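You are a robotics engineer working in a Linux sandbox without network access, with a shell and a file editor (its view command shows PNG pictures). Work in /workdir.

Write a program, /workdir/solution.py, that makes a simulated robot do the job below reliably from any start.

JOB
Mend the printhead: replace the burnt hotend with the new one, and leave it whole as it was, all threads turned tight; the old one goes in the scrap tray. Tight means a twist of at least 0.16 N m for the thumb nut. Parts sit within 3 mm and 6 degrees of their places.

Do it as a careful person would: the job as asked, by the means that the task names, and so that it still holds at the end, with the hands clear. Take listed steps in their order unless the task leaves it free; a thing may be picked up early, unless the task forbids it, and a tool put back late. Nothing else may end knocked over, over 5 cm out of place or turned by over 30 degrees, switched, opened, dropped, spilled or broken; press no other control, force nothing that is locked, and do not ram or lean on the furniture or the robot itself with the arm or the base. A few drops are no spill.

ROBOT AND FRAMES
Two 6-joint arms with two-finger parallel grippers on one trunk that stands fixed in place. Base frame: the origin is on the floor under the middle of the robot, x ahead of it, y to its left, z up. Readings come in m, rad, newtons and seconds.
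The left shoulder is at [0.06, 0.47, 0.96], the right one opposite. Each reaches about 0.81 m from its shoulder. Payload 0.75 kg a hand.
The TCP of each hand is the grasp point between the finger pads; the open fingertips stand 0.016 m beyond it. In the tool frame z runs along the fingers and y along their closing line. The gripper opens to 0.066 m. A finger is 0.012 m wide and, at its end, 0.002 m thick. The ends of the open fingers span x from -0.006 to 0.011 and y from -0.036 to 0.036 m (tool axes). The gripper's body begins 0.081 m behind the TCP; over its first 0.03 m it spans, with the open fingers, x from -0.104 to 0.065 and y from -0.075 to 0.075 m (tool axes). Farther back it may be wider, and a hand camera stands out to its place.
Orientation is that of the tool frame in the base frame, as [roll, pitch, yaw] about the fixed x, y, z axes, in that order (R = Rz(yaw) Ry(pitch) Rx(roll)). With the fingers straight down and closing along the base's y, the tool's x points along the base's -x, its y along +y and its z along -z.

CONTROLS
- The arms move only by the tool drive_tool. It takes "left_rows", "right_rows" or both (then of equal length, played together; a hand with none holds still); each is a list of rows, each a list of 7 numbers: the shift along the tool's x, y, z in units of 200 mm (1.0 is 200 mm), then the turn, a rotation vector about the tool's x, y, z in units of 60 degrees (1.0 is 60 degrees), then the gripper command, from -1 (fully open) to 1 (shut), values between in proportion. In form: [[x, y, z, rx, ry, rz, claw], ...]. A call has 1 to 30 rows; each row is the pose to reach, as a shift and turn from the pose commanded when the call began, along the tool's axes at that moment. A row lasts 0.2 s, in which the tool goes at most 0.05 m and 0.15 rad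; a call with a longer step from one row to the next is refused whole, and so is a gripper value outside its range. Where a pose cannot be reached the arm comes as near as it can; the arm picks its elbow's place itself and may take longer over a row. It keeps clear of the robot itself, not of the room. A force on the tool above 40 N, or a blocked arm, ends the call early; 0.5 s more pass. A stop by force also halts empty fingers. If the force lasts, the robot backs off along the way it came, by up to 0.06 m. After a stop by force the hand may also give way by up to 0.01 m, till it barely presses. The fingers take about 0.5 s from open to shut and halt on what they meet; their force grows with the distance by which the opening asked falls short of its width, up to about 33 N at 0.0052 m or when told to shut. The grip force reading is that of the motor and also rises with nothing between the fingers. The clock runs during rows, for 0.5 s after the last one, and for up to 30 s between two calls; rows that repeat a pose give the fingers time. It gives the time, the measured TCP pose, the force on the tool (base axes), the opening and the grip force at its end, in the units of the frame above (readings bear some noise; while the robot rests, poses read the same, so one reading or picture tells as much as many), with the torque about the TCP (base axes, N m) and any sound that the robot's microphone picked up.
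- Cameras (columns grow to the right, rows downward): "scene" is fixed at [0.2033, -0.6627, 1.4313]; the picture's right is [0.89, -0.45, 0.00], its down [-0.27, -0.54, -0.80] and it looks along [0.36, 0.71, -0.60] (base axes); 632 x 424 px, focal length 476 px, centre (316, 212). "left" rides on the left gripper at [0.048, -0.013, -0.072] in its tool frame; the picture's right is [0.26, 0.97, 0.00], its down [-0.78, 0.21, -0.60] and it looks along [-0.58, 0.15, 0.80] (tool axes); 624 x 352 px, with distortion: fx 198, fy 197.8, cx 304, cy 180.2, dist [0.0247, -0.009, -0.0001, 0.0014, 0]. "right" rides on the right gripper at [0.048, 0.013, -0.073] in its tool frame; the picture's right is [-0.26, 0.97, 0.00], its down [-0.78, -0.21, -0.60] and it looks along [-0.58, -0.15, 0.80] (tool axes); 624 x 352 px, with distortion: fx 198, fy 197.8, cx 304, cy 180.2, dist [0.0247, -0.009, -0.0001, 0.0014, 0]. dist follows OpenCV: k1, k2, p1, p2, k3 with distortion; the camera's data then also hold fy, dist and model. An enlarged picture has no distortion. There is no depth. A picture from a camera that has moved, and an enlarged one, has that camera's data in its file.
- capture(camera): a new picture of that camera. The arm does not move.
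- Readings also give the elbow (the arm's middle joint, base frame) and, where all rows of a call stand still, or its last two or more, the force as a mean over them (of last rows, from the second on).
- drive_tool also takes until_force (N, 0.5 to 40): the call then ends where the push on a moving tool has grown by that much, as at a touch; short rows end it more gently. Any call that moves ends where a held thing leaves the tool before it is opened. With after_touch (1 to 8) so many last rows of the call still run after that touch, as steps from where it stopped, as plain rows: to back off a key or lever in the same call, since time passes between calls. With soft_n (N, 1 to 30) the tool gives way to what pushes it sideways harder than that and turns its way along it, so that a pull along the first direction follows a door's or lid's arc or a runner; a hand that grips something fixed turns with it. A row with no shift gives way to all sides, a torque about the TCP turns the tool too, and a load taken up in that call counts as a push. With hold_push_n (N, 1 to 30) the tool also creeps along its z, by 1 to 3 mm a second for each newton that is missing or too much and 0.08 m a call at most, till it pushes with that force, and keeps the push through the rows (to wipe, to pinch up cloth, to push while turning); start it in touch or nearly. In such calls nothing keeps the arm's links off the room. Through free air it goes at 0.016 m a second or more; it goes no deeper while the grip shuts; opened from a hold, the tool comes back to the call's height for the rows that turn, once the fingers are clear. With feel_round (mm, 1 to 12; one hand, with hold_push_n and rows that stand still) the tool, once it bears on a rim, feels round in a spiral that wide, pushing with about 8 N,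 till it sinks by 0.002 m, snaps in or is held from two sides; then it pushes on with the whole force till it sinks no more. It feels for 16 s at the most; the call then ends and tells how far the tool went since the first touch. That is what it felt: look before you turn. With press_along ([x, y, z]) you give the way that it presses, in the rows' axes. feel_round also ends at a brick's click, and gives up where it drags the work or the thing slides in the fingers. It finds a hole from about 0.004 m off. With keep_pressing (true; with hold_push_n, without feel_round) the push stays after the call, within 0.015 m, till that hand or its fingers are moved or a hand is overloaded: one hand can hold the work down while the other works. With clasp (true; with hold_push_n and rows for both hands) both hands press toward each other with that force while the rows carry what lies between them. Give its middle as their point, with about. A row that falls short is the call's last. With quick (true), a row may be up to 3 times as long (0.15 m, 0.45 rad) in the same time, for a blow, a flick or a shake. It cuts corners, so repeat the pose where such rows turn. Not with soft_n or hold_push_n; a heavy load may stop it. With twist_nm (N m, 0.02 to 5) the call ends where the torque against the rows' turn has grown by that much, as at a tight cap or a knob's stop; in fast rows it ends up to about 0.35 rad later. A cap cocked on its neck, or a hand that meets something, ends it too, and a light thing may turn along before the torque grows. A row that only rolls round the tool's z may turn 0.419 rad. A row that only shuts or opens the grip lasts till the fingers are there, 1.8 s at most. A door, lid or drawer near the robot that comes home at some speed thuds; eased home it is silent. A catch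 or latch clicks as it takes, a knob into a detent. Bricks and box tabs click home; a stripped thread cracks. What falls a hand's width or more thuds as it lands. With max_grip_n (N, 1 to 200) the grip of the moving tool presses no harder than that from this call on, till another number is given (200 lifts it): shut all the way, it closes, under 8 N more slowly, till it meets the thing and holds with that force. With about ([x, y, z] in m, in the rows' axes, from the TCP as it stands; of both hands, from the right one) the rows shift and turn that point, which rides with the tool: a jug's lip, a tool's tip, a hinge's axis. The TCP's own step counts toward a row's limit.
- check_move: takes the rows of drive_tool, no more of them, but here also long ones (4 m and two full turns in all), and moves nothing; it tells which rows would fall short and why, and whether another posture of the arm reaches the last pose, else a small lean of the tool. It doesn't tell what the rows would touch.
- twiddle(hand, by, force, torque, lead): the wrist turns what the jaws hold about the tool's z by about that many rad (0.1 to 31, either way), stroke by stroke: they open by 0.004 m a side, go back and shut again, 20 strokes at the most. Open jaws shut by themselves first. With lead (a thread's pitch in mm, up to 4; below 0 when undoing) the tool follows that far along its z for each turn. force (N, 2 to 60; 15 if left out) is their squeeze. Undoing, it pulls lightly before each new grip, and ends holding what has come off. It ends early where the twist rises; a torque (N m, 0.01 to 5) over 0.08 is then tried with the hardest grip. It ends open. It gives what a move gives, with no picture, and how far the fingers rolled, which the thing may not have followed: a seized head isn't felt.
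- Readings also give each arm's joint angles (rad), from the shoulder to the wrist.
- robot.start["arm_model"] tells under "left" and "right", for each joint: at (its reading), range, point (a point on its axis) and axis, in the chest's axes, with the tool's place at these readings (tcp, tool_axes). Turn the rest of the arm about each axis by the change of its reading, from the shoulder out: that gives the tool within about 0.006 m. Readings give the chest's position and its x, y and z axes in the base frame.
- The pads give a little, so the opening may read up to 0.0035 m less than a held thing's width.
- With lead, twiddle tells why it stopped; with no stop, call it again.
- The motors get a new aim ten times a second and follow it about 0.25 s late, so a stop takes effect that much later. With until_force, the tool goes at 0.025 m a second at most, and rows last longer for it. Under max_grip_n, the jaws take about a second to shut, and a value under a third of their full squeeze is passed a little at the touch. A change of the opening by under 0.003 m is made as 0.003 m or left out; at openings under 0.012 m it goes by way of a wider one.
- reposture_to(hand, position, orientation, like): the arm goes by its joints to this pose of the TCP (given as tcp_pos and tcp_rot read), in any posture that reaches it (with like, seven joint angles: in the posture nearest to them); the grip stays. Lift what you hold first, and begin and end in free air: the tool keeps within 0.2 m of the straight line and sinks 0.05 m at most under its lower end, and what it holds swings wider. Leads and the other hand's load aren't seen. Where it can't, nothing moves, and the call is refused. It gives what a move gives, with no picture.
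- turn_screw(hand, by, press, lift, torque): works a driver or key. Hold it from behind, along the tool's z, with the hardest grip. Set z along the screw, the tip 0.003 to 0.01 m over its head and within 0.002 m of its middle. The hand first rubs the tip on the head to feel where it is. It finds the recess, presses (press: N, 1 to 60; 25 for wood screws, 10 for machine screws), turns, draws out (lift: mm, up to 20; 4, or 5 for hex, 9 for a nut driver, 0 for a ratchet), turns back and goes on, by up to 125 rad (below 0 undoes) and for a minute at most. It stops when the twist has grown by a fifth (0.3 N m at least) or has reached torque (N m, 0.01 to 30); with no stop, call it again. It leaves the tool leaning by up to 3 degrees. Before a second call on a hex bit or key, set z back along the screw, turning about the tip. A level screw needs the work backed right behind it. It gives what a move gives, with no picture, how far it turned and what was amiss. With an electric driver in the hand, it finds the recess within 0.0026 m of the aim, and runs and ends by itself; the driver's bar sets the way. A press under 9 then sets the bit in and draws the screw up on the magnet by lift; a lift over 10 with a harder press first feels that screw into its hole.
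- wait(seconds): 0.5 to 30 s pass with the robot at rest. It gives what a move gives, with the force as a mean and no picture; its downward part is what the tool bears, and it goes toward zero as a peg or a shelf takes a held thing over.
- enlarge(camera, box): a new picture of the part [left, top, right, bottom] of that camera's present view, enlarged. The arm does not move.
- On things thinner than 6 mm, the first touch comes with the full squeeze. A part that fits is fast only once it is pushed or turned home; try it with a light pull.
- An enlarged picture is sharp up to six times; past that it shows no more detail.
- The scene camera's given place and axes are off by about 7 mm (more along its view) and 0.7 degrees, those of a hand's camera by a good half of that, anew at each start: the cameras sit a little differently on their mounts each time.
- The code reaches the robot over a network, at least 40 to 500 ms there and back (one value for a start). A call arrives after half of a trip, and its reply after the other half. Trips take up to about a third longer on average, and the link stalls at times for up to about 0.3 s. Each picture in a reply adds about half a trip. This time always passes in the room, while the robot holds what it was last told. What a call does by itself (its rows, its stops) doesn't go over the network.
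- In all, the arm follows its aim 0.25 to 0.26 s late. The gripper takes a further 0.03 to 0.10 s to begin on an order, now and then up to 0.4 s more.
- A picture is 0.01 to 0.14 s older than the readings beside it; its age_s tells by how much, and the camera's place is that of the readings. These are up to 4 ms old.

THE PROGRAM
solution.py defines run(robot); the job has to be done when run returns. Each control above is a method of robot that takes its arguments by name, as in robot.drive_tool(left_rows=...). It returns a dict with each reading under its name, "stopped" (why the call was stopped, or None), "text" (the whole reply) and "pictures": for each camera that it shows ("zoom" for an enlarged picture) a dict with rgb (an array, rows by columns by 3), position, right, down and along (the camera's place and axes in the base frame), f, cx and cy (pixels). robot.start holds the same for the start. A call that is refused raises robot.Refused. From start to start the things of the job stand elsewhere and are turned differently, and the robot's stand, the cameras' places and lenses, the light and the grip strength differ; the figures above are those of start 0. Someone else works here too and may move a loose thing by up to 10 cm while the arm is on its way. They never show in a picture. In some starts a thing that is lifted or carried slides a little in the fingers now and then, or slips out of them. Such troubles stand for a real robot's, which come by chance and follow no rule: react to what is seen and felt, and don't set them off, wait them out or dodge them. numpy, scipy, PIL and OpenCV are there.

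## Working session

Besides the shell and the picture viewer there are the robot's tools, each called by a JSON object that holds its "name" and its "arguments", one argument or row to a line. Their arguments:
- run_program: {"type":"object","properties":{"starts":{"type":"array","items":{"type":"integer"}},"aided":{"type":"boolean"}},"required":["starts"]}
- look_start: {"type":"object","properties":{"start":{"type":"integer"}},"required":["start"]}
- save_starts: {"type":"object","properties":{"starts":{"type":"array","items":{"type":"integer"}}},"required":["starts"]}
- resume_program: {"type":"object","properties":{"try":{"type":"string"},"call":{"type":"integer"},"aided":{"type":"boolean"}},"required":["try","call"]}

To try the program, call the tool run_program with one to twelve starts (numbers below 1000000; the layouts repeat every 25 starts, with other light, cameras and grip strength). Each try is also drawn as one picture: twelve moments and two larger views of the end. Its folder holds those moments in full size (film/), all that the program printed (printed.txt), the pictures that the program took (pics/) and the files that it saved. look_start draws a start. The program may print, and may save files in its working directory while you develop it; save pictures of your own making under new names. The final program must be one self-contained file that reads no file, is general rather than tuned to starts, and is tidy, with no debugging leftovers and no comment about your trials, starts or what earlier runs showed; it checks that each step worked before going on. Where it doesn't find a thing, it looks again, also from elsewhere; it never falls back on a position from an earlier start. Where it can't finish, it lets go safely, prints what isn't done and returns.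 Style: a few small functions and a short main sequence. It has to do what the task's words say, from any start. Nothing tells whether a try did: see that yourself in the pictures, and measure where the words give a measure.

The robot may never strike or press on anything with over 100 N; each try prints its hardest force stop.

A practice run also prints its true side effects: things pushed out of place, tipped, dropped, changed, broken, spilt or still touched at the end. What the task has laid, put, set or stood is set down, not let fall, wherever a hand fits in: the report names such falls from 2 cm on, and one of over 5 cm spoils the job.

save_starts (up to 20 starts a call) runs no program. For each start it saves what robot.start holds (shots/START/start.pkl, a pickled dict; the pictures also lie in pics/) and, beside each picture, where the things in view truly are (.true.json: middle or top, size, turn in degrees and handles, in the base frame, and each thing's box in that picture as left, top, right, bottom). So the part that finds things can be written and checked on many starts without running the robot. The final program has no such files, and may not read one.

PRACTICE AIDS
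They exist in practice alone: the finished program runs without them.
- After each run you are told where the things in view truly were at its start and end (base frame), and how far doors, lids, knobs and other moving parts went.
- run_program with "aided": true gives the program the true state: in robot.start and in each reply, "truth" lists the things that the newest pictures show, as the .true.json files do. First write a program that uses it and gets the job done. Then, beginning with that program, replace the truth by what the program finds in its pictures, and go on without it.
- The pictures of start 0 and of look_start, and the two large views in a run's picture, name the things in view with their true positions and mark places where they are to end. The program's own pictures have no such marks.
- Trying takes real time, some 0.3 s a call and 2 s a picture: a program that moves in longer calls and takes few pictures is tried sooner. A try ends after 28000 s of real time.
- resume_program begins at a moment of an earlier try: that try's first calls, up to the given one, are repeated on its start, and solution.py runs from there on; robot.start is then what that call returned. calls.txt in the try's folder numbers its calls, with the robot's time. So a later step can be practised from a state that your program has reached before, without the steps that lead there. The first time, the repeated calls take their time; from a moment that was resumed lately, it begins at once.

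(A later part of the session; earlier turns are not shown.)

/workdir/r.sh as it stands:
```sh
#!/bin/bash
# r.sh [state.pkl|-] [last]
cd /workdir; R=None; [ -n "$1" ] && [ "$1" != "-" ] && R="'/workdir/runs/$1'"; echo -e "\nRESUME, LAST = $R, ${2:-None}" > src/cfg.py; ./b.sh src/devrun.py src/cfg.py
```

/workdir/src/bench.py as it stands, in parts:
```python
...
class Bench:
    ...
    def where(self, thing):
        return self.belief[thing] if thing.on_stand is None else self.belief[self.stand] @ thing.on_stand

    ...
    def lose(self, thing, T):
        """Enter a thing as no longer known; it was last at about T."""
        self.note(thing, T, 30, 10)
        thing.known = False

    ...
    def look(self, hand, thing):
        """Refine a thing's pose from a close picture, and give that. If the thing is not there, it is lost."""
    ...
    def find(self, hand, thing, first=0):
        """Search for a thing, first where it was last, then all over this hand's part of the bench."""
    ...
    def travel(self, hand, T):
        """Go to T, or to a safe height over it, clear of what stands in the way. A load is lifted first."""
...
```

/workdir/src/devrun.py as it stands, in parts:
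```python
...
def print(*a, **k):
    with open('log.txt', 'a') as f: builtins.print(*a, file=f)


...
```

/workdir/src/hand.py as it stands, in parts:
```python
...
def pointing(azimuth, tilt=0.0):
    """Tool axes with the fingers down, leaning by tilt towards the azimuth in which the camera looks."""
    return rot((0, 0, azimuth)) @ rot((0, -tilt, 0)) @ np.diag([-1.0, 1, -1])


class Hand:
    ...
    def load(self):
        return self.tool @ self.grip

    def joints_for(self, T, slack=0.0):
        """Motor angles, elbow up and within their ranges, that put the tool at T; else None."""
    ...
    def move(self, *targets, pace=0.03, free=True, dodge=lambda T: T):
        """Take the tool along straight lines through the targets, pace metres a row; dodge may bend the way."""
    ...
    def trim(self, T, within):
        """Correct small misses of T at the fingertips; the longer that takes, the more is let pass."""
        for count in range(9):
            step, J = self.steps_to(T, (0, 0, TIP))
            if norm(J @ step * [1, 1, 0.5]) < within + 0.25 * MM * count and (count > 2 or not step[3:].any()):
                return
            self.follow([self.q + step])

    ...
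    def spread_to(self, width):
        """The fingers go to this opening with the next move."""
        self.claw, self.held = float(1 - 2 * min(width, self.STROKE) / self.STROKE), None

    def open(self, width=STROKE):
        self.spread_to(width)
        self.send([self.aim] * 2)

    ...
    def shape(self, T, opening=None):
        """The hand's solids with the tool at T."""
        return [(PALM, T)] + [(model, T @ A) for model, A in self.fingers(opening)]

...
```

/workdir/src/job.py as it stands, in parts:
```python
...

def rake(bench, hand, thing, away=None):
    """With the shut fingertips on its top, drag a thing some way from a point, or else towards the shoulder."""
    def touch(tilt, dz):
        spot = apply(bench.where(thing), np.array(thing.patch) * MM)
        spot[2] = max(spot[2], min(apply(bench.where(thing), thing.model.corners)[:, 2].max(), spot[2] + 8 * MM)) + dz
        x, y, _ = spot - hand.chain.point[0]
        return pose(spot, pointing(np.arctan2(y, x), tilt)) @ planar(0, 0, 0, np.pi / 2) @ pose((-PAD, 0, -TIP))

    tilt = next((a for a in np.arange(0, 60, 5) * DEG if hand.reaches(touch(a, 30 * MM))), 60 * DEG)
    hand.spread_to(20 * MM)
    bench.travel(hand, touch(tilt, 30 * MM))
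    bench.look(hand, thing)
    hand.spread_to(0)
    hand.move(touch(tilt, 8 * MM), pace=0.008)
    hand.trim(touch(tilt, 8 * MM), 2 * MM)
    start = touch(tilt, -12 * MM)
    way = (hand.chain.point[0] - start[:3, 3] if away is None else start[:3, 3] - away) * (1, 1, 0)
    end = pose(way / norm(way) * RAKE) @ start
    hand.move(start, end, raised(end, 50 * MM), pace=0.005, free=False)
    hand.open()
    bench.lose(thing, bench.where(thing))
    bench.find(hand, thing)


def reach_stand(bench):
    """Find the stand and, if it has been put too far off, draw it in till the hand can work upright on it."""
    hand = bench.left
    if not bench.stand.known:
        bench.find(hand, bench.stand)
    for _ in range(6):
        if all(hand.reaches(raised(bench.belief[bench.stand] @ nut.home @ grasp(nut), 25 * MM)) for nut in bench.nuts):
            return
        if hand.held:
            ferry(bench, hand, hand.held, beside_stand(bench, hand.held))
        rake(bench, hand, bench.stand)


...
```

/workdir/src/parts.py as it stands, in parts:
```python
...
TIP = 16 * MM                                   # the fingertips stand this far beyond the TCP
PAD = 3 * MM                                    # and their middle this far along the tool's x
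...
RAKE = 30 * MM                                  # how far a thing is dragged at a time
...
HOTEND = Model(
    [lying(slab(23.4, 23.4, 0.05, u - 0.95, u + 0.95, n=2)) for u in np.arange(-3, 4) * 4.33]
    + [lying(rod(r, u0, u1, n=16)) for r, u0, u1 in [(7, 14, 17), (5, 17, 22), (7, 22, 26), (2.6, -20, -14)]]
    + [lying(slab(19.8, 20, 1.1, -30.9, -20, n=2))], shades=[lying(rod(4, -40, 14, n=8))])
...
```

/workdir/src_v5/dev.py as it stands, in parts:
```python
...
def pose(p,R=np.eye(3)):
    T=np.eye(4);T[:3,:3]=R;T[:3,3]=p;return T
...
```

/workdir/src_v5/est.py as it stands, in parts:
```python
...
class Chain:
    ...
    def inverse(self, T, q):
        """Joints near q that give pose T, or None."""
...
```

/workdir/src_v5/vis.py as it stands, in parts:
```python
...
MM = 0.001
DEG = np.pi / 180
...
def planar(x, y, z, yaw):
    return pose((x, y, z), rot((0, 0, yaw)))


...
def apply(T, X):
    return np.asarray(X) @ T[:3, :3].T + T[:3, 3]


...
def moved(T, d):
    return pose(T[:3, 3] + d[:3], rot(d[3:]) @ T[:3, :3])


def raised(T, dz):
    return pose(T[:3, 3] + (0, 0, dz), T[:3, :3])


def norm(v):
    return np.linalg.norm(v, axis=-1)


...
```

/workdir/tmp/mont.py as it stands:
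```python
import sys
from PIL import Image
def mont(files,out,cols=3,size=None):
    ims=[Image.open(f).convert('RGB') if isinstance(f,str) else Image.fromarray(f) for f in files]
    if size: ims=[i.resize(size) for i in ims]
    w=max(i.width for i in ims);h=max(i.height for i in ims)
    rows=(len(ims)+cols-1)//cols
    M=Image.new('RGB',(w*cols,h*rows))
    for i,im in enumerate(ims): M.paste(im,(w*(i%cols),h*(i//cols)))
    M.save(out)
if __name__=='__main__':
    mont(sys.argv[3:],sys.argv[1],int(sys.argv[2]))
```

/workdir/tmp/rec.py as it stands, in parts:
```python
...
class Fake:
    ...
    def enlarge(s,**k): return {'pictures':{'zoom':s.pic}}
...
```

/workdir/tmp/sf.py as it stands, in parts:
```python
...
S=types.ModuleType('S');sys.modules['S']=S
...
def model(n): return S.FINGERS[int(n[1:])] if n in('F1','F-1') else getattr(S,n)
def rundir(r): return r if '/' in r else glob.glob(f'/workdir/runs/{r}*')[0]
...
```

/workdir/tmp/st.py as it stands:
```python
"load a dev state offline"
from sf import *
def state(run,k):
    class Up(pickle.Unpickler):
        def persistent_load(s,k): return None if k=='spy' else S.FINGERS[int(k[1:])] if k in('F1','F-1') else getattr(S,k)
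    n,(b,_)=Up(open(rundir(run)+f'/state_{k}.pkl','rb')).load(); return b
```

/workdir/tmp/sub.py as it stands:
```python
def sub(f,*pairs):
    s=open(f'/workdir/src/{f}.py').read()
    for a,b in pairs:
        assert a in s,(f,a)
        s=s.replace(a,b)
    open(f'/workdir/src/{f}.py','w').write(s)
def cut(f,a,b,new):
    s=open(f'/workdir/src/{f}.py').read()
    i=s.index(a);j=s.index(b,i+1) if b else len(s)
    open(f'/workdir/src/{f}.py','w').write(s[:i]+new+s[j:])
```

```bash
cd /workdir && cat tmp/sf.py | head -30; cat > tmp/q6.py <<'E'
from st import *
globals().update({k:v for k,v in S.__dict__.items() if not k.startswith('__')})
b=state('030_start6',10) if False else state('029_start6',9)
h=b.left
L=pickle.load(open(rundir('030_start6')+'/log.pkl','rb'))
for n,name,k,r in L:
    t=[x for x in r.get('truth') or [] if x['name']=='new hotend']
    if t: tt=t[0]
print(tt, h.error)
for d in (0.74,0.75,0.76,0.77,0.78):
  out=[]
  for tilt in range(30,80,5):
    az=-0.53
    spot=np.r_[h.chain.point[0][:2]+d*np.array([np.cos(az),np.sin(az)]),0.772-0.008]
    T=pose(spot,pointing(az,tilt*DEG))@planar(0,0,0,np.pi/2)@pose((-PAD,0,-TIP))
    q=h.joints_for(T)
    low=min(apply(A,m.corners)[:,2].min() for m,A in h.shape(T,0.001)[:1])
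    out.append(f'{tilt}:'+('-' if q is None else f'{q[1]:.2f}/{q[2]:.2f}/{q[4]:.2f}/z{low:.3f}'))
  print(d,*out)
E
cd tmp && python3 q6.py; grep -n "stopped\|reach\|rake\|Trying" ../runs/030_start6/log.txt | cut -c1-260 | head -30
```

```text
"show fits: sf.py run cols call..."
import sys,pickle,glob,re
sys.path[:0]=['/workdir','/workdir/tmp']
import numpy as np,cv2
from PIL import Image
import types
S=types.ModuleType('S');sys.modules['S']=S
exec(''.join(open(f'/workdir/src/{f}.py').read() for f in('vis','est','parts','hand','bench','job')),S.__dict__)
from mont import mont
np.set_printoptions(precision=2,suppress=True,linewidth=200)
def model(n): return S.FINGERS[int(n[1:])] if n in('F1','F-1') else getattr(S,n)
def rundir(r): return r if '/' in r else glob.glob(f'/workdir/runs/{r}*')[0]
def picof(run,f):
    import json
    d=rundir(run)
    for j in sorted(glob.glob(d+'/pics/*_zoom.json')):
        if j not in _J: _J[j]=json.load(open(j))
    c=[j for j in _J if j.startswith(d+'/') and np.allclose(_J[j]['position'],f['data']['position'],atol=1e-6) and all(abs(_J[j][k]-f['data'][k])<1e-6 for k in('cx','cy','f','age_s'))]
    return S.Picture(dict(f['data'],rgb=np.array(Image.open(c[0][:-4]+'png').convert('RGB'))))
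_J={}
def fits(run): return pickle.load(open(rundir(run)+'/fits.pkl','rb'))
def unpack(f): return [(model(n),A) for n,A in f['group']],[(model(n),A,g) for n,A,g in f['others']]
def overlay(pic,items,scale=1,g=0.75):
    im=cv2.resize((255*(pic.rgb/255.)**g).astype(np.uint8),None,fx=scale,fy=scale,interpolation=cv2.INTER_CUBIC)
    for k,(grp,T,oth) in enumerate(items):
        P,t,w=pic.showing(grp,T,oth)
        for p in (pic.project(S.apply(T,P[w>0]))+0.5)*scale-0.5:
            cv2.circle(im,tuple(np.round(p*16).astype(int)),10,[(0,255,255),(255,0,255),(0,255,0)][k%3],-1,cv2.LINE_AA,4)
    return im
def show(run,calls,cols=3,scale=1,plain=False):
{'name': 'new hotend', 'centre': [0.709, 0.088, 0.76], 'size': [0.024, 0.024, 0.066], 'yaw': 94.0, 'tilt': 90, 'foot_top_z': [0.748, 0.772]} [ 0.    0.    0.   -0.05  0.05 -0.01]
0.74 30:- 35:- 40:- 45:1.21/0.67/0.42/z0.780 50:1.17/0.81/0.24/z0.769 55:- 60:- 65:- 70:- 75:-
0.75 30:- 35:- 40:- 45:- 50:- 55:1.19/0.80/0.12/z0.758 60:- 65:- 70:- 75:-
0.76 30:- 35:- 40:- 45:- 50:- 55:- 60:- 65:- 70:- 75:-
0.77 30:- 35:- 40:- 45:- 50:- 55:- 60:- 65:- 70:- 75:-
0.78 30:- 35:- 40:- 45:- 50:- 55:- 60:- 65:- 70:- 75:-
8:Trying again: the new hotend is not where it was.
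12:> rake call 241 t=485.5 left new hotend
14:  # 246 ['stopped in row 5 (left hand): the force on the tool passed its limit at 40 N (the readings are from after the stop); the commanded pose is now the measured one']
17:Trying again: stopped in row 5 (left hand): the force on the tool passed its limit at 40 N (the readings are from after the stop); the commanded pose is now the measured one.
18:> rake call 250 t=517.8 left new hotend
20:  # 255 ['stopped in row 5 (left hand): the force on the tool passed its limit at 40 N (the readings are from after the stop); the commanded pose is now the measured one']
23:Trying again: stopped in row 5 (left hand): the force on the tool passed its limit at 40 N (the readings are from after the stop); the commanded pose is now the measured one.
24:> rake call 259 t=542.9 left new hotend
26:  # 262 ['stopped in row 5 (left hand): the force on the tool passed its limit at 40 N (the readings are from after the stop); the commanded pose is now the measured one']
29:Trying again: stopped in row 5 (left hand): the force on the tool passed its limit at 40 N (the readings are from after the stop); the commanded pose is now the measured one.
30:> rake call 266 t=562.9 left new hotend
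32:  # 270 ['left hand out of reach, approached as far as the arm can: row 2 (row 2: joint 2 at its end (1 is at the shoulder); short by 0.006 m and 0.017 rad)']
35:Trying again: out of reach.
36:> rake call 274 t=585.6 left new hotend
37:  # 275 ['left hand out of reach, approached as far as the arm can: row 2 (row 2: joint 2 at its end (1 is at the shoulder); short by 0.011 m and 0.017 rad)']
39:  # 276 ['stopped in row 2 (left hand): the force on the tool passed its limit at 40 N (the readings are from after the stop); the commanded pose is now the measured one']
54:    rake(bench, hand, thing, None if far else bench.belief[bench.stand][:3, 3])
58:  File "solution.py", line 1286, in rake
77:    raise Stopped(stopped)
78:<run_path>.Stopped: out of reach
```

```bash
cd /workdir && cat > tmp/q7.py <<'E'
import pickle,glob,numpy as np,sys
for f in sorted(glob.glob('/workdir/runs/02[3-9]*/log.pkl')) if len(sys.argv)<2 else [g for a in sys.argv[1:] for g in sorted(glob.glob(f'/workdir/runs/{a}*/log.pkl'))]:
    L=pickle.load(open(f,'rb')); last={}; out=[]
    hold={'left':0,'right':0}; tcp={}
    for n,name,k,r in L:
        for s in hold:
            if s+'_tcp_pos' in r: tcp[s]=np.array(r[s+'_tcp_pos'])
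        for t in r.get('truth') or []:
            nm=t['name']
            if 'nut' in nm: continue
            c=np.array(t.get('centre',t.get('top')))
            if nm in last and nm in('print head stand','new hotend','scrap tray','print head board') and np.linalg.norm(c-last[nm][0])>0.02 and abs(c[2]-last[nm][0][2])<0.002 and c[2]<0.78 and min(np.linalg.norm(p-c) for p in tcp.values())>0.03:
                sh=np.array([0.06,0.47 if c[1]>-0.05 else -0.47])
                out.append(f"{nm} call {last[nm][1]}-{n} {last[nm][0][:2]}->{c[:2]} d={np.linalg.norm(c-last[nm][0]):.3f} r {np.linalg.norm(last[nm][0][:2]-sh):.3f}->{np.linalg.norm(c[:2]-sh):.3f} yaw {last[nm][2]}->{t['yaw']}")
            last[nm]=c,n,t['yaw']
    if out: print(f[14:26],*out,sep='\n   ')
E
python3 tmp/q7.py
```

```text
025_start2/l
   new hotend call 505-506 [0.508 0.428]->[0.534 0.416] d=0.029 r 0.450->0.477 yaw 65.0->18.0
025_start9/l
   new hotend call 421-422 [0.52  0.311]->[0.507 0.33 ] d=0.023 r 0.487->0.468 yaw 56.0->70.0
029_start6/l
   new hotend call 231-232 [0.653 0.049]->[0.709 0.088] d=0.068 r 0.727->0.753 yaw 92.0->94.0
```

```bash
cd /workdir && cat > tmp/q7.py <<'E'
import pickle,glob,numpy as np,sys
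for f in sorted(glob.glob('/workdir/runs/02[3-9]*/log.pkl')) if len(sys.argv)<2 else [g for a in sys.argv[1:] for g in sorted(glob.glob(f'/workdir/runs/{a}*/log.pkl'))]:
    L=pickle.load(open(f,'rb')); last={}; out=[]
    hold={'left':0,'right':0}; tcp={}
    for n,name,k,r in L:
        for s in hold:
            if s+'_tcp_pos' in r: tcp[s]=np.array(r[s+'_tcp_pos'])
        for t in r.get('truth') or []:
            nm=t['name']
            c=np.array(t.get('centre',t.get('top')))
            if nm in last and 'nut' not in nm and np.linalg.norm(c-last[nm][0])>0.02 and abs(c[2]-last[nm][0][2])<0.002 and c[2]<0.78 and n-last[nm][1]<400:
                sh=np.array([0.06,0.47 if c[1]>-0.05 else -0.47])
                out.append(f"{nm} call {last[nm][1]}-{n} {last[nm][0][:2]}->{c[:2]} d={np.linalg.norm(c-last[nm][0]):.3f} r {np.linalg.norm(last[nm][0][:2]-sh):.3f}->{np.linalg.norm(c[:2]-sh):.3f} yaw {last[nm][2]}->{t['yaw']} tcp {tcp['left']}")
            last[nm]=c,n,t['yaw']
    if out: print(f[14:26],*out,sep='\n   ')
E
python3 tmp/q7.py 028 029; grep -h "Trying" runs/028_start11/log.txt runs/029_start14/log.txt runs/029_start7/log.txt | head; grep -n "stand" runs/029_start7/log.txt | head -12 | cut -c1-200
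```

```text
028_start11/
   air duct call 75-76 [0.497 0.401]->[0.522 0.435] d=0.042 r 0.442->0.463 yaw -66.0->-63.0 tcp [0.5107 0.3664 0.851 ]
   burnt hotend call 75-76 [0.51  0.371]->[0.536 0.407] d=0.044 r 0.461->0.480 yaw 117.0->120.0 tcp [0.5107 0.3664 0.851 ]
029_start14/
   burnt hotend call 210-211 [0.499 0.064]->[ 0.504 -0.017] d=0.081 r 0.598->0.659 yaw 38.0->21.0 tcp [0.5203 0.3723 0.9848]
029_start6/l
   new hotend call 231-232 [0.653 0.049]->[0.709 0.088] d=0.068 r 0.727->0.753 yaw 92.0->94.0 tcp [0.6463 0.0506 0.8255]
029_start7/l
   air duct call 120-121 [0.595 0.357]->[0.628 0.36 ] d=0.033 r 0.547->0.579 yaw -109.0->-89.0 tcp [0.5821 0.3182 0.8491]
   burnt hotend call 113-122 [0.584 0.326]->[0.628 0.328] d=0.044 r 0.543->0.585 yaw 74.0->94.0 tcp [0.5821 0.3182 0.8491]
029_start8/l
   fan guard call 156-157 [0.485 0.299]->[0.44 0.29] d=0.046 r 0.458->0.420 yaw -66.0->-66.0 tcp [0.5569 0.4127 0.8422]
   new hotend call 249-250 [0.575 0.089]->[0.441 0.178] d=0.161 r 0.641->0.480 yaw 35.0->-168.0 tcp [0.4461 0.1778 0.7962]
029_start9/l
   new hotend call 246-247 [0.662 0.069]->[0.491 0.101] d=0.174 r 0.723->0.567 yaw 36.0->131.0 tcp [0.4954 0.1076 0.7892]
Trying again: the burnt hotend is not where it was.
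Trying again: the scrap tray is not where it was.
Trying again: the stand is not where it was.
Trying again: the left hand cannot reach [0.64 0.29 0.85].
Trying again: the left hand cannot reach [0.64 0.29 0.85].
Trying again: the left hand cannot reach [0.64 0.29 0.85].
Trying again: the left hand cannot reach [0.64 0.29 0.85].
Trying again: the left hand cannot reach [0.64 0.29 0.85].
8:  survey 15 stand [array([555., 282., 796.])]
9:  match 16 stand 0.96 [ 0.05 -0.01  0.51] [ 2.13 -1.96 -0.04] f=292
10:  recognise 16 stand [555. 282. 796.] True 0 [([0.578, 0.309, 0.782], 0)]
11:  match 18 stand 0.97 [-0.51 -1.76  0.48] [-0.01 -0.03 -0.1 ] f=411
12:  match 20 stand 0.98 [-1.13  1.3  -0.03] [-0.01  0.11  0.06] f=427
19:  match 26 stand 0.97 [-0.54  0.87 -0.22] [-0.    0.02 -0.02] f=294
20:  match 28 stand 0.97 [-0.05  0.23 -0.02] [-0.05 -0.02 -0.01] f=268
22:  match 71 stand 0.93 [-1.46 -0.37 -0.19] [-0.06  0.22 -0.18] f=355
31:  match 80 stand 0.96 [-0.32  0.7   0.61] [ 0.01 -0.    0.15] f=390
32:  match 82 stand 0.96 [ 0.11  0.02 -0.03] [ 0.03 -0.02  0.01] f=360
34:  match 113 stand 0.95 [0.5  0.28 0.44] [-0.06 -0.04 -0.63] f=413
43:  match 122 stand 0.19 [-4.44  5.12 -3.43] [0.36 0.87 0.27] f=336
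```

```bash
cd /workdir && PYTHONPATH=tmp python3 - <<'E'
from sub import *
cut('job','def rake(','def reach_stand(','''def rake(bench, hand, thing, away=None):
    """With the shut fingertips on its top, drag a thing some way from a point, or else towards the shoulder."""
    def touch(tilt, dz):
        T = bench.where(thing)
        spots = apply(T, np.array([(-25, 0, 22), (9, 0, 24)] if thing.model is HOTEND else [thing.patch]) * MM)
        spot = spots[np.argmin(norm(spots - shoulder))]
        spot[2] = dz + (spot[2] if thing is bench.stand else apply(T, thing.model.corners)[:, 2].max())
        x, y, _ = spot - shoulder
        return pose(spot, pointing(np.arctan2(y, x), tilt)) @ planar(0, 0, 0, np.pi / 2) @ pose((-PAD, 0, -TIP))

    def bend(tilt):
        q = hand.joints_for(touch(tilt, -10 * MM), 0.01)
        return 0 if q is None else min(q[2], 0.85)

    shoulder = hand.chain.point[0]
    tilt = max(np.arange(0, 56, 2.5) * DEG, key=bend)
    hand.spread_to(20 * MM)
    bench.travel(hand, touch(tilt, 30 * MM))
    bench.look(hand, thing)
    hand.spread_to(0)
    hand.move(touch(tilt, 8 * MM), pace=0.008)
    hand.trim(touch(tilt, 8 * MM), 2 * MM)
    start = touch(tilt, -10 * MM)
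    way = (shoulder - start[:3, 3] if away is None else start[:3, 3] - away) * (1, 1, 0)
    end = pose(way / norm(way) * RAKE) @ start
    hand.move(start, end, raised(end, 50 * MM), pace=0.005, free=False)
    hand.open()
    bench.lose(thing, bench.where(thing))
    bench.find(hand, thing)


''')
E
./r.sh 029_start6/state_9.pkl 10; grep -n "checkpoint 9\|checkpoint 14\|checkpoint 3" runs/029_start6/log.txt runs/029_start7/log.txt
```

```text
runs/029_start6/log.txt:39:== checkpoint 3 call 108 time 260.0 cpu 15 00:58:44
runs/029_start6/log.txt:115:== checkpoint 9 call 231 time 460.3 cpu 32 01:01:56
runs/029_start7/log.txt:40:== checkpoint 3 call 120 time 293.5 cpu 15 00:59:19
runs/029_start7/log.txt:131:== checkpoint 9 call 259 time 548.4 cpu 41 01:03:45
runs/029_start7/log.txt:247:== checkpoint 14 call 417 time 816.3 cpu 51 01:08:10
```

{"name": "resume_program", "arguments": {
  "try": "029_start6",
  "call": 231,
  "aided": true
}}

```text
start 6: the program ran to its end; ended at 625 s after 60 calls; force stops 0; side effects: none; picture: runs/031_start6/film.png
truly, at the start (base frame, m): print head stand middle [0.501, 0.302, 0.782], turned -84.0 degrees; new hotend middle [0.653, 0.049, 0.76], turned 92.0 degrees; clamp plate middle [0.5, 0.312, 0.788], turned -84.0 degrees; heat sink fan middle [0.5, 0.312, 0.799], turned -84.0 degrees; fan guard middle [0.5, 0.312, 0.811], turned -84.0 degrees; air duct middle [0.495, 0.35, 0.776], turned -84.0 degrees; thumb nut middle [0.522, 0.294, 0.821], turned -84.0 degrees; thumb nut middle [0.478, 0.329, 0.821], turned -84.0 degrees; scrap tray top [0.651, -0.333, 0.752], turned -90.0 degrees; print head board middle [0.582, -0.138, 0.744], turned -90.0 degrees
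truly, at the end (base frame, m): print head stand middle [0.5, 0.302, 0.782], turned -85.0 degrees; new hotend middle [0.709, 0.088, 0.76], turned 94.0 degrees; clamp plate middle [0.585, 0.426, 0.744], turned -84.0 degrees; heat sink fan middle [0.464, 0.484, 0.747], turned -84.0 degrees; fan guard middle [0.605, 0.336, 0.744], turned -84.0 degrees; air duct middle [0.537, 0.19, 0.755], turned -84.0 degrees; thumb nut middle [0.451, 0.423, 0.746], turned -92.0 degrees; thumb nut middle [0.51, 0.422, 0.746], turned -56.0 degrees; burnt hotend middle [0.645, -0.331, 0.764], turned 158.0 degrees; scrap tray top [0.651, -0.334, 0.752], turned -90.0 degrees; scrap tray middle [0.651, -0.334, 0.763], turned -90.0 degrees; print head leaflet middle [0.857, -0.13, 0.873], turned -90.0 degrees; print head board middle [0.582, -0.138, 0.744], turned -90.0 degrees; control board leaflet middle [1.072, 0.075, 0.873], turned -90.0 degrees
CRASH 291 Trouble('the left hand cannot reach [0.66 0.13 0.77]')
```

```bash
cd /workdir && grep -v "^ *File\|^    \(~\|[a-z]\)" runs/031_start6/log.txt | cut -c1-230 | head -60; cat tmp/lg.py
```

```text
=== 9 put_on new hotend
> pick_up call 231 t=0 left new hotend
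  match 233 new hotend 0.08 [ 9.75 18.54  0.61] [ 0.44 -0.11  1.75] f=715
  match 233 new hotend 0.09 [ 9.14 20.43  2.41] [ 0.21 -0.26  3.03] f=715
  match 233 new hotend 0.19 [24.19 40.17  0.75] [ 0.13 -0.13  0.6 ] f=715
> recover call 233 t=474.0 left
> recover call 236 t=480.7 right
Trying again: the new hotend is not where it was.
  survey 240 new hotend [array([710.,  94., 764.])]
  match 241 new hotend 0.93 [-0.26  0.13  0.4 ] [-0.13 -0.01  0.1 ] f=892
  recognise 241 new hotend [710.  94. 764.] True 0 [([0.709, 0.088, 0.76], 90)]
> rake call 241 t=485.5 left new hotend
  match 243 new hotend 0.76 [-2.87 -0.35 -2.75] [ 0.2   0.2  -0.08] f=645
> recover call 247 t=513.6 left
> recover call 249 t=518.3 right
Trying again: the left hand cannot reach [0.66 0.13 0.77].
> rake call 251 t=520.5 left new hotend
  match 253 new hotend 0.89 [-0.68  0.57 -0.63] [0.12 0.07 0.12] f=640
> recover call 257 t=539.8 left
> recover call 259 t=544.0 right
Trying again: the left hand cannot reach [0.66 0.13 0.77].
> rake call 261 t=546.1 left new hotend
  match 263 new hotend 0.88 [-0.18  0.29 -0.2 ] [0.1  0.04 0.06] f=640
> recover call 267 t=565.3 left
> recover call 269 t=569.6 right
Trying again: the left hand cannot reach [0.66 0.13 0.77].
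> rake call 271 t=571.8 left new hotend
  match 273 new hotend 0.88 [-0.19  0.13 -0.3 ] [0.08 0.05 0.05] f=628
> recover call 278 t=593.4 left
> recover call 280 t=597.8 right
Trying again: the left hand cannot reach [0.66 0.13 0.77].
> rake call 282 t=599.9 left new hotend
  match 284 new hotend 0.86 [-0.31  0.06 -0.39] [0.11 0.05 0.01] f=651
> recover call 287 t=618.5 left
> recover call 289 t=622.8 right
Traceback (most recent call last):
<run_path>.Trouble: the left hand cannot reach [0.66 0.13 0.77]

import pickle,sys,glob,numpy as np
L=pickle.load(open(glob.glob(f'/workdir/runs/{sys.argv[1]}')[0]+'/log.pkl','rb')); a,b=map(int,sys.argv[2:4]); key=sys.argv[4] if len(sys.argv)>4 else None
for n,name,k,r in L:
    if a<=n<=b and name=='drive_tool':
        s='left' if 'left_rows' in k else 'right'
        tr=[(t.get('centre'),t['yaw']) for t in r.get('truth') or [] if key and key in t['name']]
        print(n,len(k[s+'_rows']),round(k[s+'_rows'][-1][6],1),np.round(np.array(r[s+'_tcp_pos'])*1e3,1),'j6',r[s+'_joint angles'][6],'op',r[s+'_opening'],r[s+'_grip_force'],'F',r[s+'_wrist_force'],(r['stopped'] or '')[:50],*tr)
```

```bash
cd /workdir && PYTHONPATH=tmp python3 - <<'E'
from sub import *
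cut('job','def rake(','def reach_stand(','''def poke(hand, spot):
    """Tool pose that puts the shut fingertips at the spot, leaning as far as it takes to keep the elbow bent."""
    def bend(T):
        q = hand.joints_for(T, 0.01)
        return 0 if q is None else min(q[2], 0.85)

    x, y, _ = spot - hand.chain.point[0]
    return max((pose(spot, pointing(np.arctan2(y, x), tilt)) @ planar(0, 0, 0, np.pi / 2) @ pose((-PAD, 0, -TIP))
                for tilt in np.arange(0, 56, 2.5) * DEG), key=bend)


def rake(bench, hand, thing, away=None):
    """With the shut fingertips on its top, drag a thing some way from a point, or else towards the shoulder."""
    def press_point():
        T = bench.where(thing)
        spots = apply(T, np.array([(-25, 0, 0), (9, 0, 0)] if thing.model is HOTEND else [thing.patch]) * MM)
        x, y, z = spots[np.argmin(norm(spots - shoulder))]
        return np.array([x, y, (z if thing is bench.stand else apply(T, thing.model.corners)[:, 2].max()) - 10 * MM])

    shoulder = hand.chain.point[0]
    hand.spread_to(20 * MM)
    bench.travel(hand, raised(poke(hand, press_point()), 40 * MM))
    bench.look(hand, thing)
    spot = press_point()
    way = (shoulder - spot if away is None else spot - away) * (1, 1, 0)
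    start, end = poke(hand, spot), poke(hand, spot + way / norm(way) * RAKE)
    hand.spread_to(0)
    hand.move(raised(start, 18 * MM), pace=0.008)
    hand.trim(raised(start, 18 * MM), 2 * MM)
    hand.move(start, end, raised(end, 50 * MM), pace=0.005, free=False)
    hand.open()
    bench.lose(thing, bench.where(thing))
    bench.find(hand, thing)


''')
E
./r.sh 029_start6/state_9.pkl 10
```

```text
(no output)
```

{"name": "resume_program", "arguments": {
  "try": "029_start6",
  "call": 231,
  "aided": true
}}

```text
start 6: the program ran to its end; ended at 755 s after 110 calls; force stops 0; side effects: none; picture: runs/032_start6/film.png
truly, at the start (base frame, m): print head stand middle [0.501, 0.302, 0.782], turned -84.0 degrees; new hotend middle [0.653, 0.049, 0.76], turned 92.0 degrees; clamp plate middle [0.5, 0.312, 0.788], turned -84.0 degrees; heat sink fan middle [0.5, 0.312, 0.799], turned -84.0 degrees; fan guard middle [0.5, 0.312, 0.811], turned -84.0 degrees; air duct middle [0.495, 0.35, 0.776], turned -84.0 degrees; thumb nut middle [0.522, 0.294, 0.821], turned -84.0 degrees; thumb nut middle [0.478, 0.329, 0.821], turned -84.0 degrees; scrap tray top [0.651, -0.333, 0.752], turned -90.0 degrees; print head board middle [0.582, -0.138, 0.744], turned -90.0 degrees
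truly, at the end (base frame, m): print head stand middle [0.5, 0.302, 0.782], turned -85.0 degrees; new hotend middle [0.685, 0.092, 0.76], turned 151.0 degrees; clamp plate middle [0.585, 0.426, 0.744], turned -84.0 degrees; heat sink fan middle [0.464, 0.484, 0.747], turned -84.0 degrees; fan guard middle [0.605, 0.336, 0.744], turned -84.0 degrees; air duct middle [0.537, 0.19, 0.755], turned -84.0 degrees; thumb nut middle [0.451, 0.423, 0.746], turned -92.0 degrees; thumb nut middle [0.51, 0.422, 0.746], turned -56.0 degrees; burnt hotend middle [0.645, -0.331, 0.764], turned 159.0 degrees; scrap tray top [0.651, -0.334, 0.752], turned -90.0 degrees; scrap tray middle [0.651, -0.334, 0.763], turned -90.0 degrees; print head board middle [0.582, -0.138, 0.744], turned -90.0 degrees; print head leaflet middle [0.857, -0.13, 0.873], turned -90.0 degrees; control board leaflet middle [1.072, 0.075, 0.873], turned -90.0 degrees
CRASH 341 Stopped('out of reach')
```

```bash
cd /workdir && grep -v "^ *File\|^    \(~\|[a-z]\)\|recover" runs/032_start6/log.txt | cut -c1-230 | head -70; python3 tmp/lg.py 032_start6 241 275 "new hot" | cut -c1-200
```

```text
=== 9 put_on new hotend
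> pick_up call 231 t=0 left new hotend
  match 233 new hotend 0.06 [ 7.55 13.77  3.4 ] [ 0.22 -0.29  1.36] f=700
  match 233 new hotend 0.06 [ 7.9  18.42  0.69] [ 0.27 -0.12  0.11] f=700
  match 233 new hotend 0.16 [22.62 38.06  1.23] [ 0.07 -0.16  2.55] f=700
Trying again: the new hotend is not where it was.
  survey 240 new hotend [array([711.,  98., 764.])]
  match 241 new hotend 0.93 [-0.15  0.08  0.19] [-0.1  -0.    0.09] f=893
  recognise 241 new hotend [711.  98. 764.] True 0 [([0.709, 0.088, 0.76], 90)]
> rake call 241 t=485.5 left new hotend
  match 243 new hotend 0.86 [-3.08  0.1  -2.64] [ 0.26  0.15 -0.05] f=645
  survey 248 new hotend [array([674., 146., 756.]), array([ 610., -245.,  764.])]
  recognise 249 new hotend [674. 146. 756.] False False [([0.685, 0.092, 0.76], 90)]
  recognise 250 new hotend [ 610. -245.  764.] False False [([0.685, 0.092, 0.76], 90)]
  survey 252 new hotend [array([494., 151., 756.]), array([526., 216., 756.])]
  recognise 253 new hotend [526. 216. 756.] False False [([0.685, 0.092, 0.76], 90)]
  recognise 254 new hotend [494. 151. 756.] False False [([0.685, 0.092, 0.76], 90)]
  survey 256 new hotend [array([370., 478., 756.]), array([377., 297., 756.]), array([447., 151., 756.])]
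  recognise 257 new hotend [447. 151. 756.] False False [([0.685, 0.092, 0.76], 90)]
  recognise 258 new hotend [377. 297. 756.] False False [([0.685, 0.092, 0.76], 90)]
  recognise 259 new hotend [370. 478. 756.] False False [([0.685, 0.092, 0.76], 90)]
  survey 261 new hotend [array([486., 403., 756.]), array([448., 524., 756.])]
  match 262 new hotend 0.85 [ 0.34 -0.71 -1.52] [-0.13 -0.04  0.13] f=778
  recognise 262 new hotend [486. 403. 756.] True 33 [([0.685, 0.092, 0.76], 90)]
> rake call 262 t=564.8 left new hotend
  match 264 new hotend 0.17 [-0.28 -0.18  0.59] [-0.03  0.06 -0.08] f=895
  match 264 new hotend 0.33 [-0.43 -0.35  0.15] [-0.02  0.02 -0.45] f=895
  match 264 new hotend 0.26 [-0.51 -0.36  0.41] [-0.    0.06 -0.66] f=895
Trying again: the new hotend is not where it was.
  match 271 stand 0.99 [-0.95 -1.29  0.38] [-0.06  0.29 -0.11] f=420
  inspect 271 new hotend 0.36 None
  survey 273 new hotend [array([476., 153., 756.]), array([482., 397., 756.]), array([525., 217., 756.])]
  recognise 274 new hotend [482. 397. 756.] False False [([0.685, 0.092, 0.76], 90)]
  recognise 275 new hotend [525. 217. 756.] False False [([0.685, 0.092, 0.76], 90)]
  recognise 276 new hotend [476. 153. 756.] False False [([0.685, 0.092, 0.76], 90)]
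  survey 278 new hotend [array([ 386., -150.,  756.]), array([686., 101., 764.])]
  match 279 new hotend 0.91 [-0.44 -0.11  1.46] [-0.03 -0.13 -0.43] f=890
  recognise 279 new hotend [686. 101. 764.] True 0 [([0.685, 0.092, 0.76], 90)]
> pick_up call 279 t=617.9 left new hotend
  match 281 new hotend 0.94 [-3.05 -1.9   0.01] [-0.45  0.5  -0.81] f=687
  match 283 new hotend 0.94 [ 0.01 -0.16 -0.46] [-0.04  0.05 -0.13] f=710
  # 294 ['left hand out of reach, approached as far as the arm can: row 2 (row 2: joint 2 at its end (1 is at the shoulder); short by 0.01 m and 0.035 rad)']
Trying again: out of reach.
> pick_up call 299 t=665.9 left new hotend
  match 301 new hotend 0.93 [-0.95 -1.35 -0.38] [-0.02  0.02 -0.27] f=739
  match 303 new hotend 0.91 [-0.   -0.18  0.1 ] [-0.07 -0.01 -0.06] f=733
  # 311 ['left hand out of reach, approached as far as the arm can: row 1 (row 1: joint 2 at its end (1 is at the shoulder); short by 0.007 m and 0.0 rad)']
Trying again: out of reach.
> pick_up call 316 t=701.0 left new hotend
  match 318 new hotend 0.93 [ 0.07 -0.23  0.15] [-0.02 -0.07 -0.08] f=734
  match 320 new hotend 0.95 [-0.24 -0.01 -0.31] [-0.    0.04 -0.06] f=692
  # 323 ['left hand out of reach, approached as far as the arm can: row 2 (row 2: joint 2 at its end (1 is at the shoulder); short by 0.005 m and 0.017 rad)']
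Trying again: out of reach.
> pick_up call 328 t=727.0 left new hotend
  match 330 new hotend 0.93 [ 0.02 -0.18 -0.03] [-0.02 -0.03 -0.07] f=713
  match 332 new hotend 0.94 [ 0.02 -0.04 -0.15] [-0.01 -0.   -0.04] f=692
  # 336 ['left hand out of reach, approached as far as the arm can: row 2 (row 2: joint 2 at its end (1 is at the shoulder); short by 0.004 m and 0.0 rad)']
Traceback (most recent call last):
<run_path>.Stopped: out of reach

242 16 0.4 [700.8 114.8 828.4] j6 -1.557 op 0.0199 0.1 F [6.1, -3.4, -0.8]  ([0.709, 0.088, 0.76], 94.0)
244 8 1.0 [695.2 113.  802.5] j6 -1.539 op 0.0 26.0 F [2.3, -2.5, 0.0]  ([0.709, 0.088, 0.76], 94.0)
245 25 1.0 [671.2 123.7 827.8] j6 -1.546 op 0.0 26.0 F [4.2, -2.2, -1.1]  ([0.685, 0.092, 0.76], 151.0)
246 2 -1.0 [672.  123.4 829.4] j6 -1.545 op 0.0659 0.1 F [7.4, -4.2, -1.6]  ([0.685, 0.092, 0.76], 151.0)
247 16 -1.0 [597.3 159.  953.1] j6 -0.024 op 0.0659 0.0 F [-6.0, 2.6, -2.3]  ([0.685, 0.092, 0.76], 151.0)
251 11 -1.0 [529.2 365.6 986.6] j6 -0.023 op 0.0659 0.1 F [5.2, -1.4, 0.3]  ([0.685, 0.092, 0.76], 151.0)
255 7 -1.0 [437.1 402.7 986.6] j6 -0.03 op 0.0659 0.0 F [1.4, 0.6, -0.6]  ([0.685, 0.092, 0.76], 151.0)
260 9 -1.0 [491.2 551.  981.9] j6 -0.028 op 0.0659 0.2 F [-5.8, -0.3, -3.1]  ([0.685, 0.092, 0.76], 151.0)
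263 20 0.4 [497.8 358.9 805.6] j6 -1.553 op 0.0202 0.0 F [-5.5, 0.2, -1.8]  ([0.685, 0.092, 0.76], 151.0)
265 2 0.0 [498.9 358.7 807. ] j6 -1.553 op 0.0321 0.0 F [-6.2, 0.5, -2.0]  ([0.685, 0.092, 0.76], 151.0)
266 9 0.0 [497.5 357.1 883.6] j6 -1.555 op 0.0321 0.0 F [3.5, 0.2, 0.8]  ([0.685, 0.092, 0.76], 151.0)
267 2 -1.0 [497.5 357.  883.6] j6 -1.555 op 0.0659 0.1 F [-1.2, 0.2, -1.4]  ([0.685, 0.092, 0.76], 151.0)
268 2 -1.0 [ 586.2 -307.7  990.9] j6 0.061 op 0.0659 0.1 F [1.5, 0.5, -0.5]  ([0.685, 0.092, 0.76], 151.0)
269 2 -1.0 [ 586.2 -307.7  990.9] j6 0.061 op 0.0659 0.1 F [0.0, -0.1, -0.6]  ([0.685, 0.092, 0.76], 151.0)
270 16 -1.0 [515.6 317.8 887.7] j6 -0.019 op 0.0659 0.1 F [-3.3, 1.6, -1.3]  ([0.685, 0.092, 0.76], 151.0)
272 8 -1.0 [509.5 377.5 983.2] j6 -0.03 op 0.0659 0.0 F [-2.5, 1.4, -2.9]  ([0.685, 0.092, 0.76], 151.0)
```

```bash
cd /workdir/tmp && cat > q8.py <<'E'
from st import *
globals().update({k:v for k,v in S.__dict__.items() if not k.startswith('__')})
b=state('029_start6',9); h=b.left
L=pickle.load(open(rundir('032_start6')+'/log.pkl','rb'))
for n,name,k,r in L:
    if name=='drive_tool' and 'left_rows' in k and 279<n<300:
        T=pose(r['left_tcp_pos'], Rotation.from_euler('xyz', r['left_tcp_rot']).as_matrix())
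        near=np.array(r['left_joint angles'])[h.chain.index]
        q=h.chain.inverse(moved(T,h.skew),near)
        print(n,len(k['left_rows']),near.round(3).tolist(),((q-near)*1e3).round(0),np.array(r['left_tcp_pos'])*1e3,r['left_wrist_force'])
E
python3 q8.py; sed -n 1,40p ms.py; awk '$1>=280 && $1<=295' ../runs/032_start6/moves.txt | cut -c1-200
```

```text
280 11 [0.449, 1.15, 0.689, 0.574, 0.572, -0.742] [-1.  2. -4. -5.  7.  4.] [687.7 102.4 816.1] [-3.9, 1.6, 0.8]
282 6 [0.449, 1.182, 0.679, 0.599, 0.567, -0.768] [-2.  0. -3. -4.  5.  3.] [686.1 101.9 799.9] [-12.8, 4.7, 1.7]
284 5 [0.447, 1.183, 0.682, 0.606, 0.564, -0.784] [-0.  0. -2. -4.  2.  3.] [686.  102.1 798.2] [8.9, -3.7, -1.1]
285 6 [0.447, 1.182, 0.665, 0.611, 0.562, -0.785] [-2. -0. -3. -5.  5.  5.] [690.  100.8 807.4] [-20.9, 8.7, 5.5]
286 5 [0.447, 1.18, 0.653, 0.593, 0.569, -0.773] [-2.  0. -3. -3.  5.  2.] [691.8 100.9 812.1] [-24.1, 10.4, 8.4]
287 5 [0.447, 1.18, 0.653, 0.618, 0.576, -0.792] [-2.  1. -3. -5.  5.  4.] [689.9  98.7 812.2] [-26.6, 10.2, 9.0]
288 5 [0.447, 1.185, 0.675, 0.616, 0.559, -0.796] [-1.  1. -4. -5.  3.  5.] [688.1 101.2 801.1] [-8.7, 3.7, 4.9]
289 5 [0.449, 1.183, 0.677, 0.616, 0.553, -0.799] [-1.  1. -1. -6.  2.  7.] [687.9 100.5 801.2] [-25.0, 9.6, 9.5]
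290 5 [0.449, 1.185, 0.684, 0.607, 0.548, -0.796] [-2.  1. -2. -2.  4.  3.] [687.4 102.3 797.1] [-17.9, 7.1, 7.2]
291 5 [0.452, 1.187, 0.691, 0.609, 0.541, -0.798] [-1. -1.  0. -4.  2.  4.] [685.7 101.  794.3] [-22.6, 10.3, 7.9]
292 5 [0.452, 1.187, 0.688, 0.609, 0.536, -0.798] [-2.  1. -6. -7.  5.  6.] [687.8 100.9 796.9] [-20.3, 8.9, 7.4]
293 5 [0.452, 1.185, 0.686, 0.602, 0.536, -0.792] [-1.  2. -5. -4.  3.  3.] [688.5 100.9 798.1] [-24.1, 10.4, 9.2]
294 5 [0.452, 1.189, 0.679, 0.607, 0.536, -0.798] [-2. -0. -3. -4.  5.  3.] [689.  100.2 799.1] [-12.0, 5.1, 10.1]
295 2 [0.452, 1.189, 0.684, 0.609, 0.531, -0.798] [-1.  0. -3. -4.  4.  4.] [688.7 100.6 797.1] [-8.2, 4.6, 8.3]
296 11 [0.447, 1.114, 0.668, 0.504, 0.672, -0.665] [-1. -0. -3. -3.  3.  1.] [682.5 105.1 837.4] [-12.8, 4.4, 0.9]
297 2 [0.447, 1.114, 0.663, 0.501, 0.674, -0.663] [-1.  0. -2. -4.  2.  2.] [682.9 104.8 838.5] [-4.9, 2.6, 0.6]
"ms.py cols run:call ... [-p]"
from sf import *
ims=[]
for a in sys.argv[2:]:
    if a.startswith('-'): continue
    run,cs=a.split(':'); F=fits(run)
    for c in map(int,cs.split(',')):
        fs=[f for f in F if f['call']==c]; last={}
        for f in fs:
            k=f['group'][0][0]
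            if k not in last or f['match']>=last[k]['match']: last[k]=f
        pic=picof(run,fs[0])
        im=overlay(pic,[] if '-p' in sys.argv else [(unpack(f)[0],f['T'],unpack(f)[1]) for f in last.values()])
        cv2.putText(im,f'{run[4:]} {c} '+' '.join(f"{k}:{f['match']:.2f}" for k,f in last.items()),(4,16),0,0.55,(255,0,0),2);ims.append(im)
mont(ims,'/workdir/tmp/a.png',int(sys.argv[1]))
280 l 7 1 go [-208  470 -134  529 -837 -736] short [ 0 -8 14 -2 -7  4] mm [ 0.5 -1.  -0.4] sag [ -1  -5 -12  -3   3   1] play [ 1 21  5  6  3  3]
282 l 2 1 go [ -1  31 -11  30  -9 -31] short [ 0 -4  9  8 -5 -9] mm [ 0.5 -0.1 -0.1] sag [-1 -9 -5 -4  0  3] play [ 1 20  3  5  4  3]
284 l 1 1 go [ 1  0 -1  0  0 -8] short [ 1 -3 -1 -5  4  6] mm [ 0.3  0.5 -1.7] sag [ -1 -10  -3  -2  -1   0] play [ 1 19  3  6  4  4]
285 l 2 1 go [  0  20 -10  13  -6  -7] short [ 1 22  8  9 -8 -7] mm [ 4.3 -1.1 18.4] sag [  0 -11  -3  -2  -1   2] play [ 2 20  3  6  4  3]
286 l 1 1 go [ 1 24  2  0  0 -7] short [  1  26  13  17  -6 -17] mm [ 6.4 -0.9 23. ] sag [ 0 -7 -1  0 -3  0] play [ 1 21  3  6  5  4]
287 l 1 1 go [ -1  28   9  25   0 -17] short [-1 27  9  2 -7  0] mm [ 4.4 -3.4 23.1] sag [ 0 -3  2  0 -3 -4] play [ 2 23  4  6  5  6]
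288 l 1 1 go [  1  22  22   0 -21   0] short [ 1 16  2  2 -3  3] mm [ 2.7 -0.9 11.9] sag [ 0  0  4  0 -3 -4] play [ 2 25  5  6  5  6]
289 l 1 1 go [ 0 18 -3  0  0  0] short [-2 20 -8  1  7  2] mm [ 2.2 -1.4 12.1] sag [ 0  4  5  0 -4 -4] play [ 2 27  6  6  5  6]
290 l 1 1 go [-1 17 -2  0  0  0] short [ 0 15 -7  5  3  1] mm [1.7 0.4 7.9] sag [ 0  8  3  0 -4 -4] play [ 2 29  7  6  5  6]
291 l 1 1 go [ 2 14 -5  0  0  0] short [ -2  14 -14   0   9   1] mm [-0.  -0.8  5.1] sag [ 0 12  1  0 -4 -4] play [ 1 29  8  6  5  6]
292 l 1 1 go [-1 11 -6  0  0  0] short [-1  9  2  3  2 -2] mm [ 2.1 -1.   7.8] sag [-1 15 -3  0 -4 -4] play [ 1 29  9  6  5  6]
293 l 1 1 go [0 8 4 0 0 0] short [ 0  9  5  4  2 -3] mm [ 2.9 -1.   9. ] sag [-1 17 -2  0 -4 -4] play [ 1 29  9  6  5  6]
```

```bash
cd /workdir && python3 - <<'E'
import pickle,glob,numpy as np
m=[]
for f in sorted(glob.glob('/workdir/runs/0[23]*/log.pkl')):
    L=pickle.load(open(f,'rb'))
    for s in('left','right'):
        a=[(r[s+'_joint angles'][1],n) for n,name,k,r in L if name=='drive_tool']
        if a and max(a)[0]>1.17: m.append((f[14:26],s[0],*max(a)))
print(m)
E
cat > solution.py <<'E'
def run(robot):
    robot.enlarge(camera='scene', box=[200,60,500,260])
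E
```

```text
[('020_start13/', 'l', 1.183, 246), ('020_start13/', 'r', 1.204, 200), ('021_start13/', 'l', 1.182, 249), ('022_start13/', 'l', 1.183, 288), ('023_start1/l', 'r', 1.199, 196), ('023_start8/l', 'l', 1.183, 263), ('025_start2/l', 'l', 1.178, 268), ('025_start2/l', 'r', 1.208, 200), ('025_start5/l', 'l', 1.189, 230), ('025_start5/l', 'r', 1.176, 210), ('025_start6/l', 'l', 1.173, 260), ('025_start7/l', 'l', 1.178, 260), ('025_start7/l', 'r', 1.194, 241), ('025_start8/l', 'l', 1.187, 239), ('025_start9/l', 'l', 1.199, 246), ('025_start9/l', 'r', 1.196, 223), ('029_start10/', 'l', 1.18, 301), ('029_start15/', 'l', 1.187, 247), ('029_start15/', 'r', 1.175, 202), ('029_start16/', 'l', 1.197, 258), ('029_start6/l', 'l', 1.189, 372), ('029_start7/l', 'l', 1.192, 268), ('029_start7/l', 'r', 1.194, 254), ('029_start8/l', 'l', 1.189, 190), ('029_start9/l', 'r', 1.183, 201), ('030_start6/l', 'l', 1.18, 275), ('032_start6/l', 'l', 1.19, 312)]
```

{"name": "resume_program", "arguments": {
  "try": "032_start6",
  "call": 291,
  "aided": true
}}

```text
start 6: the program ran to its end; ended at 654 s after 1 calls; force stops 0; side effects: none; picture: runs/033_start6/film.png
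truly, at the start (base frame, m): print head stand middle [0.501, 0.302, 0.782], turned -84.0 degrees; new hotend middle [0.653, 0.049, 0.76], turned 92.0 degrees; clamp plate middle [0.5, 0.312, 0.788], turned -84.0 degrees; heat sink fan middle [0.5, 0.312, 0.799], turned -84.0 degrees; fan guard middle [0.5, 0.312, 0.811], turned -84.0 degrees; air duct middle [0.495, 0.35, 0.776], turned -84.0 degrees; thumb nut middle [0.522, 0.294, 0.821], turned -84.0 degrees; thumb nut middle [0.478, 0.329, 0.821], turned -84.0 degrees; scrap tray top [0.651, -0.333, 0.752], turned -90.0 degrees; print head board middle [0.582, -0.138, 0.744], turned -90.0 degrees
truly, at the end (base frame, m): print head stand middle [0.5, 0.302, 0.782], turned -85.0 degrees; new hotend middle [0.685, 0.092, 0.76], turned 151.0 degrees; clamp plate middle [0.585, 0.426, 0.744], turned -84.0 degrees; heat sink fan middle [0.464, 0.484, 0.747], turned -84.0 degrees; fan guard middle [0.605, 0.336, 0.744], turned -84.0 degrees; air duct middle [0.537, 0.19, 0.755], turned -84.0 degrees; thumb nut middle [0.451, 0.423, 0.746], turned -92.0 degrees; thumb nut middle [0.51, 0.422, 0.746], turned -56.0 degrees; burnt hotend middle [0.645, -0.331, 0.764], turned 159.0 degrees; scrap tray top [0.651, -0.334, 0.752], turned -90.0 degrees; scrap tray middle [0.651, -0.334, 0.763], turned -90.0 degrees; print head board middle [0.582, -0.138, 0.744], turned -90.0 degrees; print head leaflet middle [0.857, -0.13, 0.873], turned -90.0 degrees; control board leaflet middle [1.072, 0.075, 0.873], turned -90.0 degrees
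```

```bash
cd /workdir && ls runs/033_start6 runs/033_start6/pics | tail -12; cp $(ls runs/033_start6/pics/*zoom.png | tail -1) tmp/b.png
```

```text
runs/033_start6:
calls.txt
film
film.png
pics
printed.txt
solution.py

runs/033_start6/pics:
342_zoom.json
342_zoom.png
```

View /workdir/tmp/b.png

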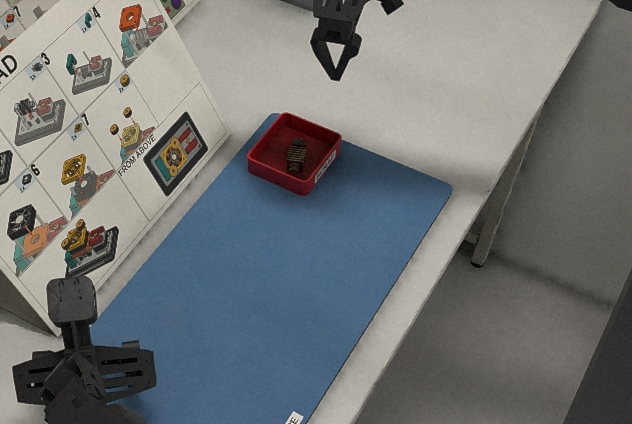

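```bash
cd /workdir && cat > solution.py <<'E'
def run(robot):
    robot.enlarge(camera='scene', box=[130,150,330,284])
    robot.capture(camera='left')
E
```

```text
(no output)
```

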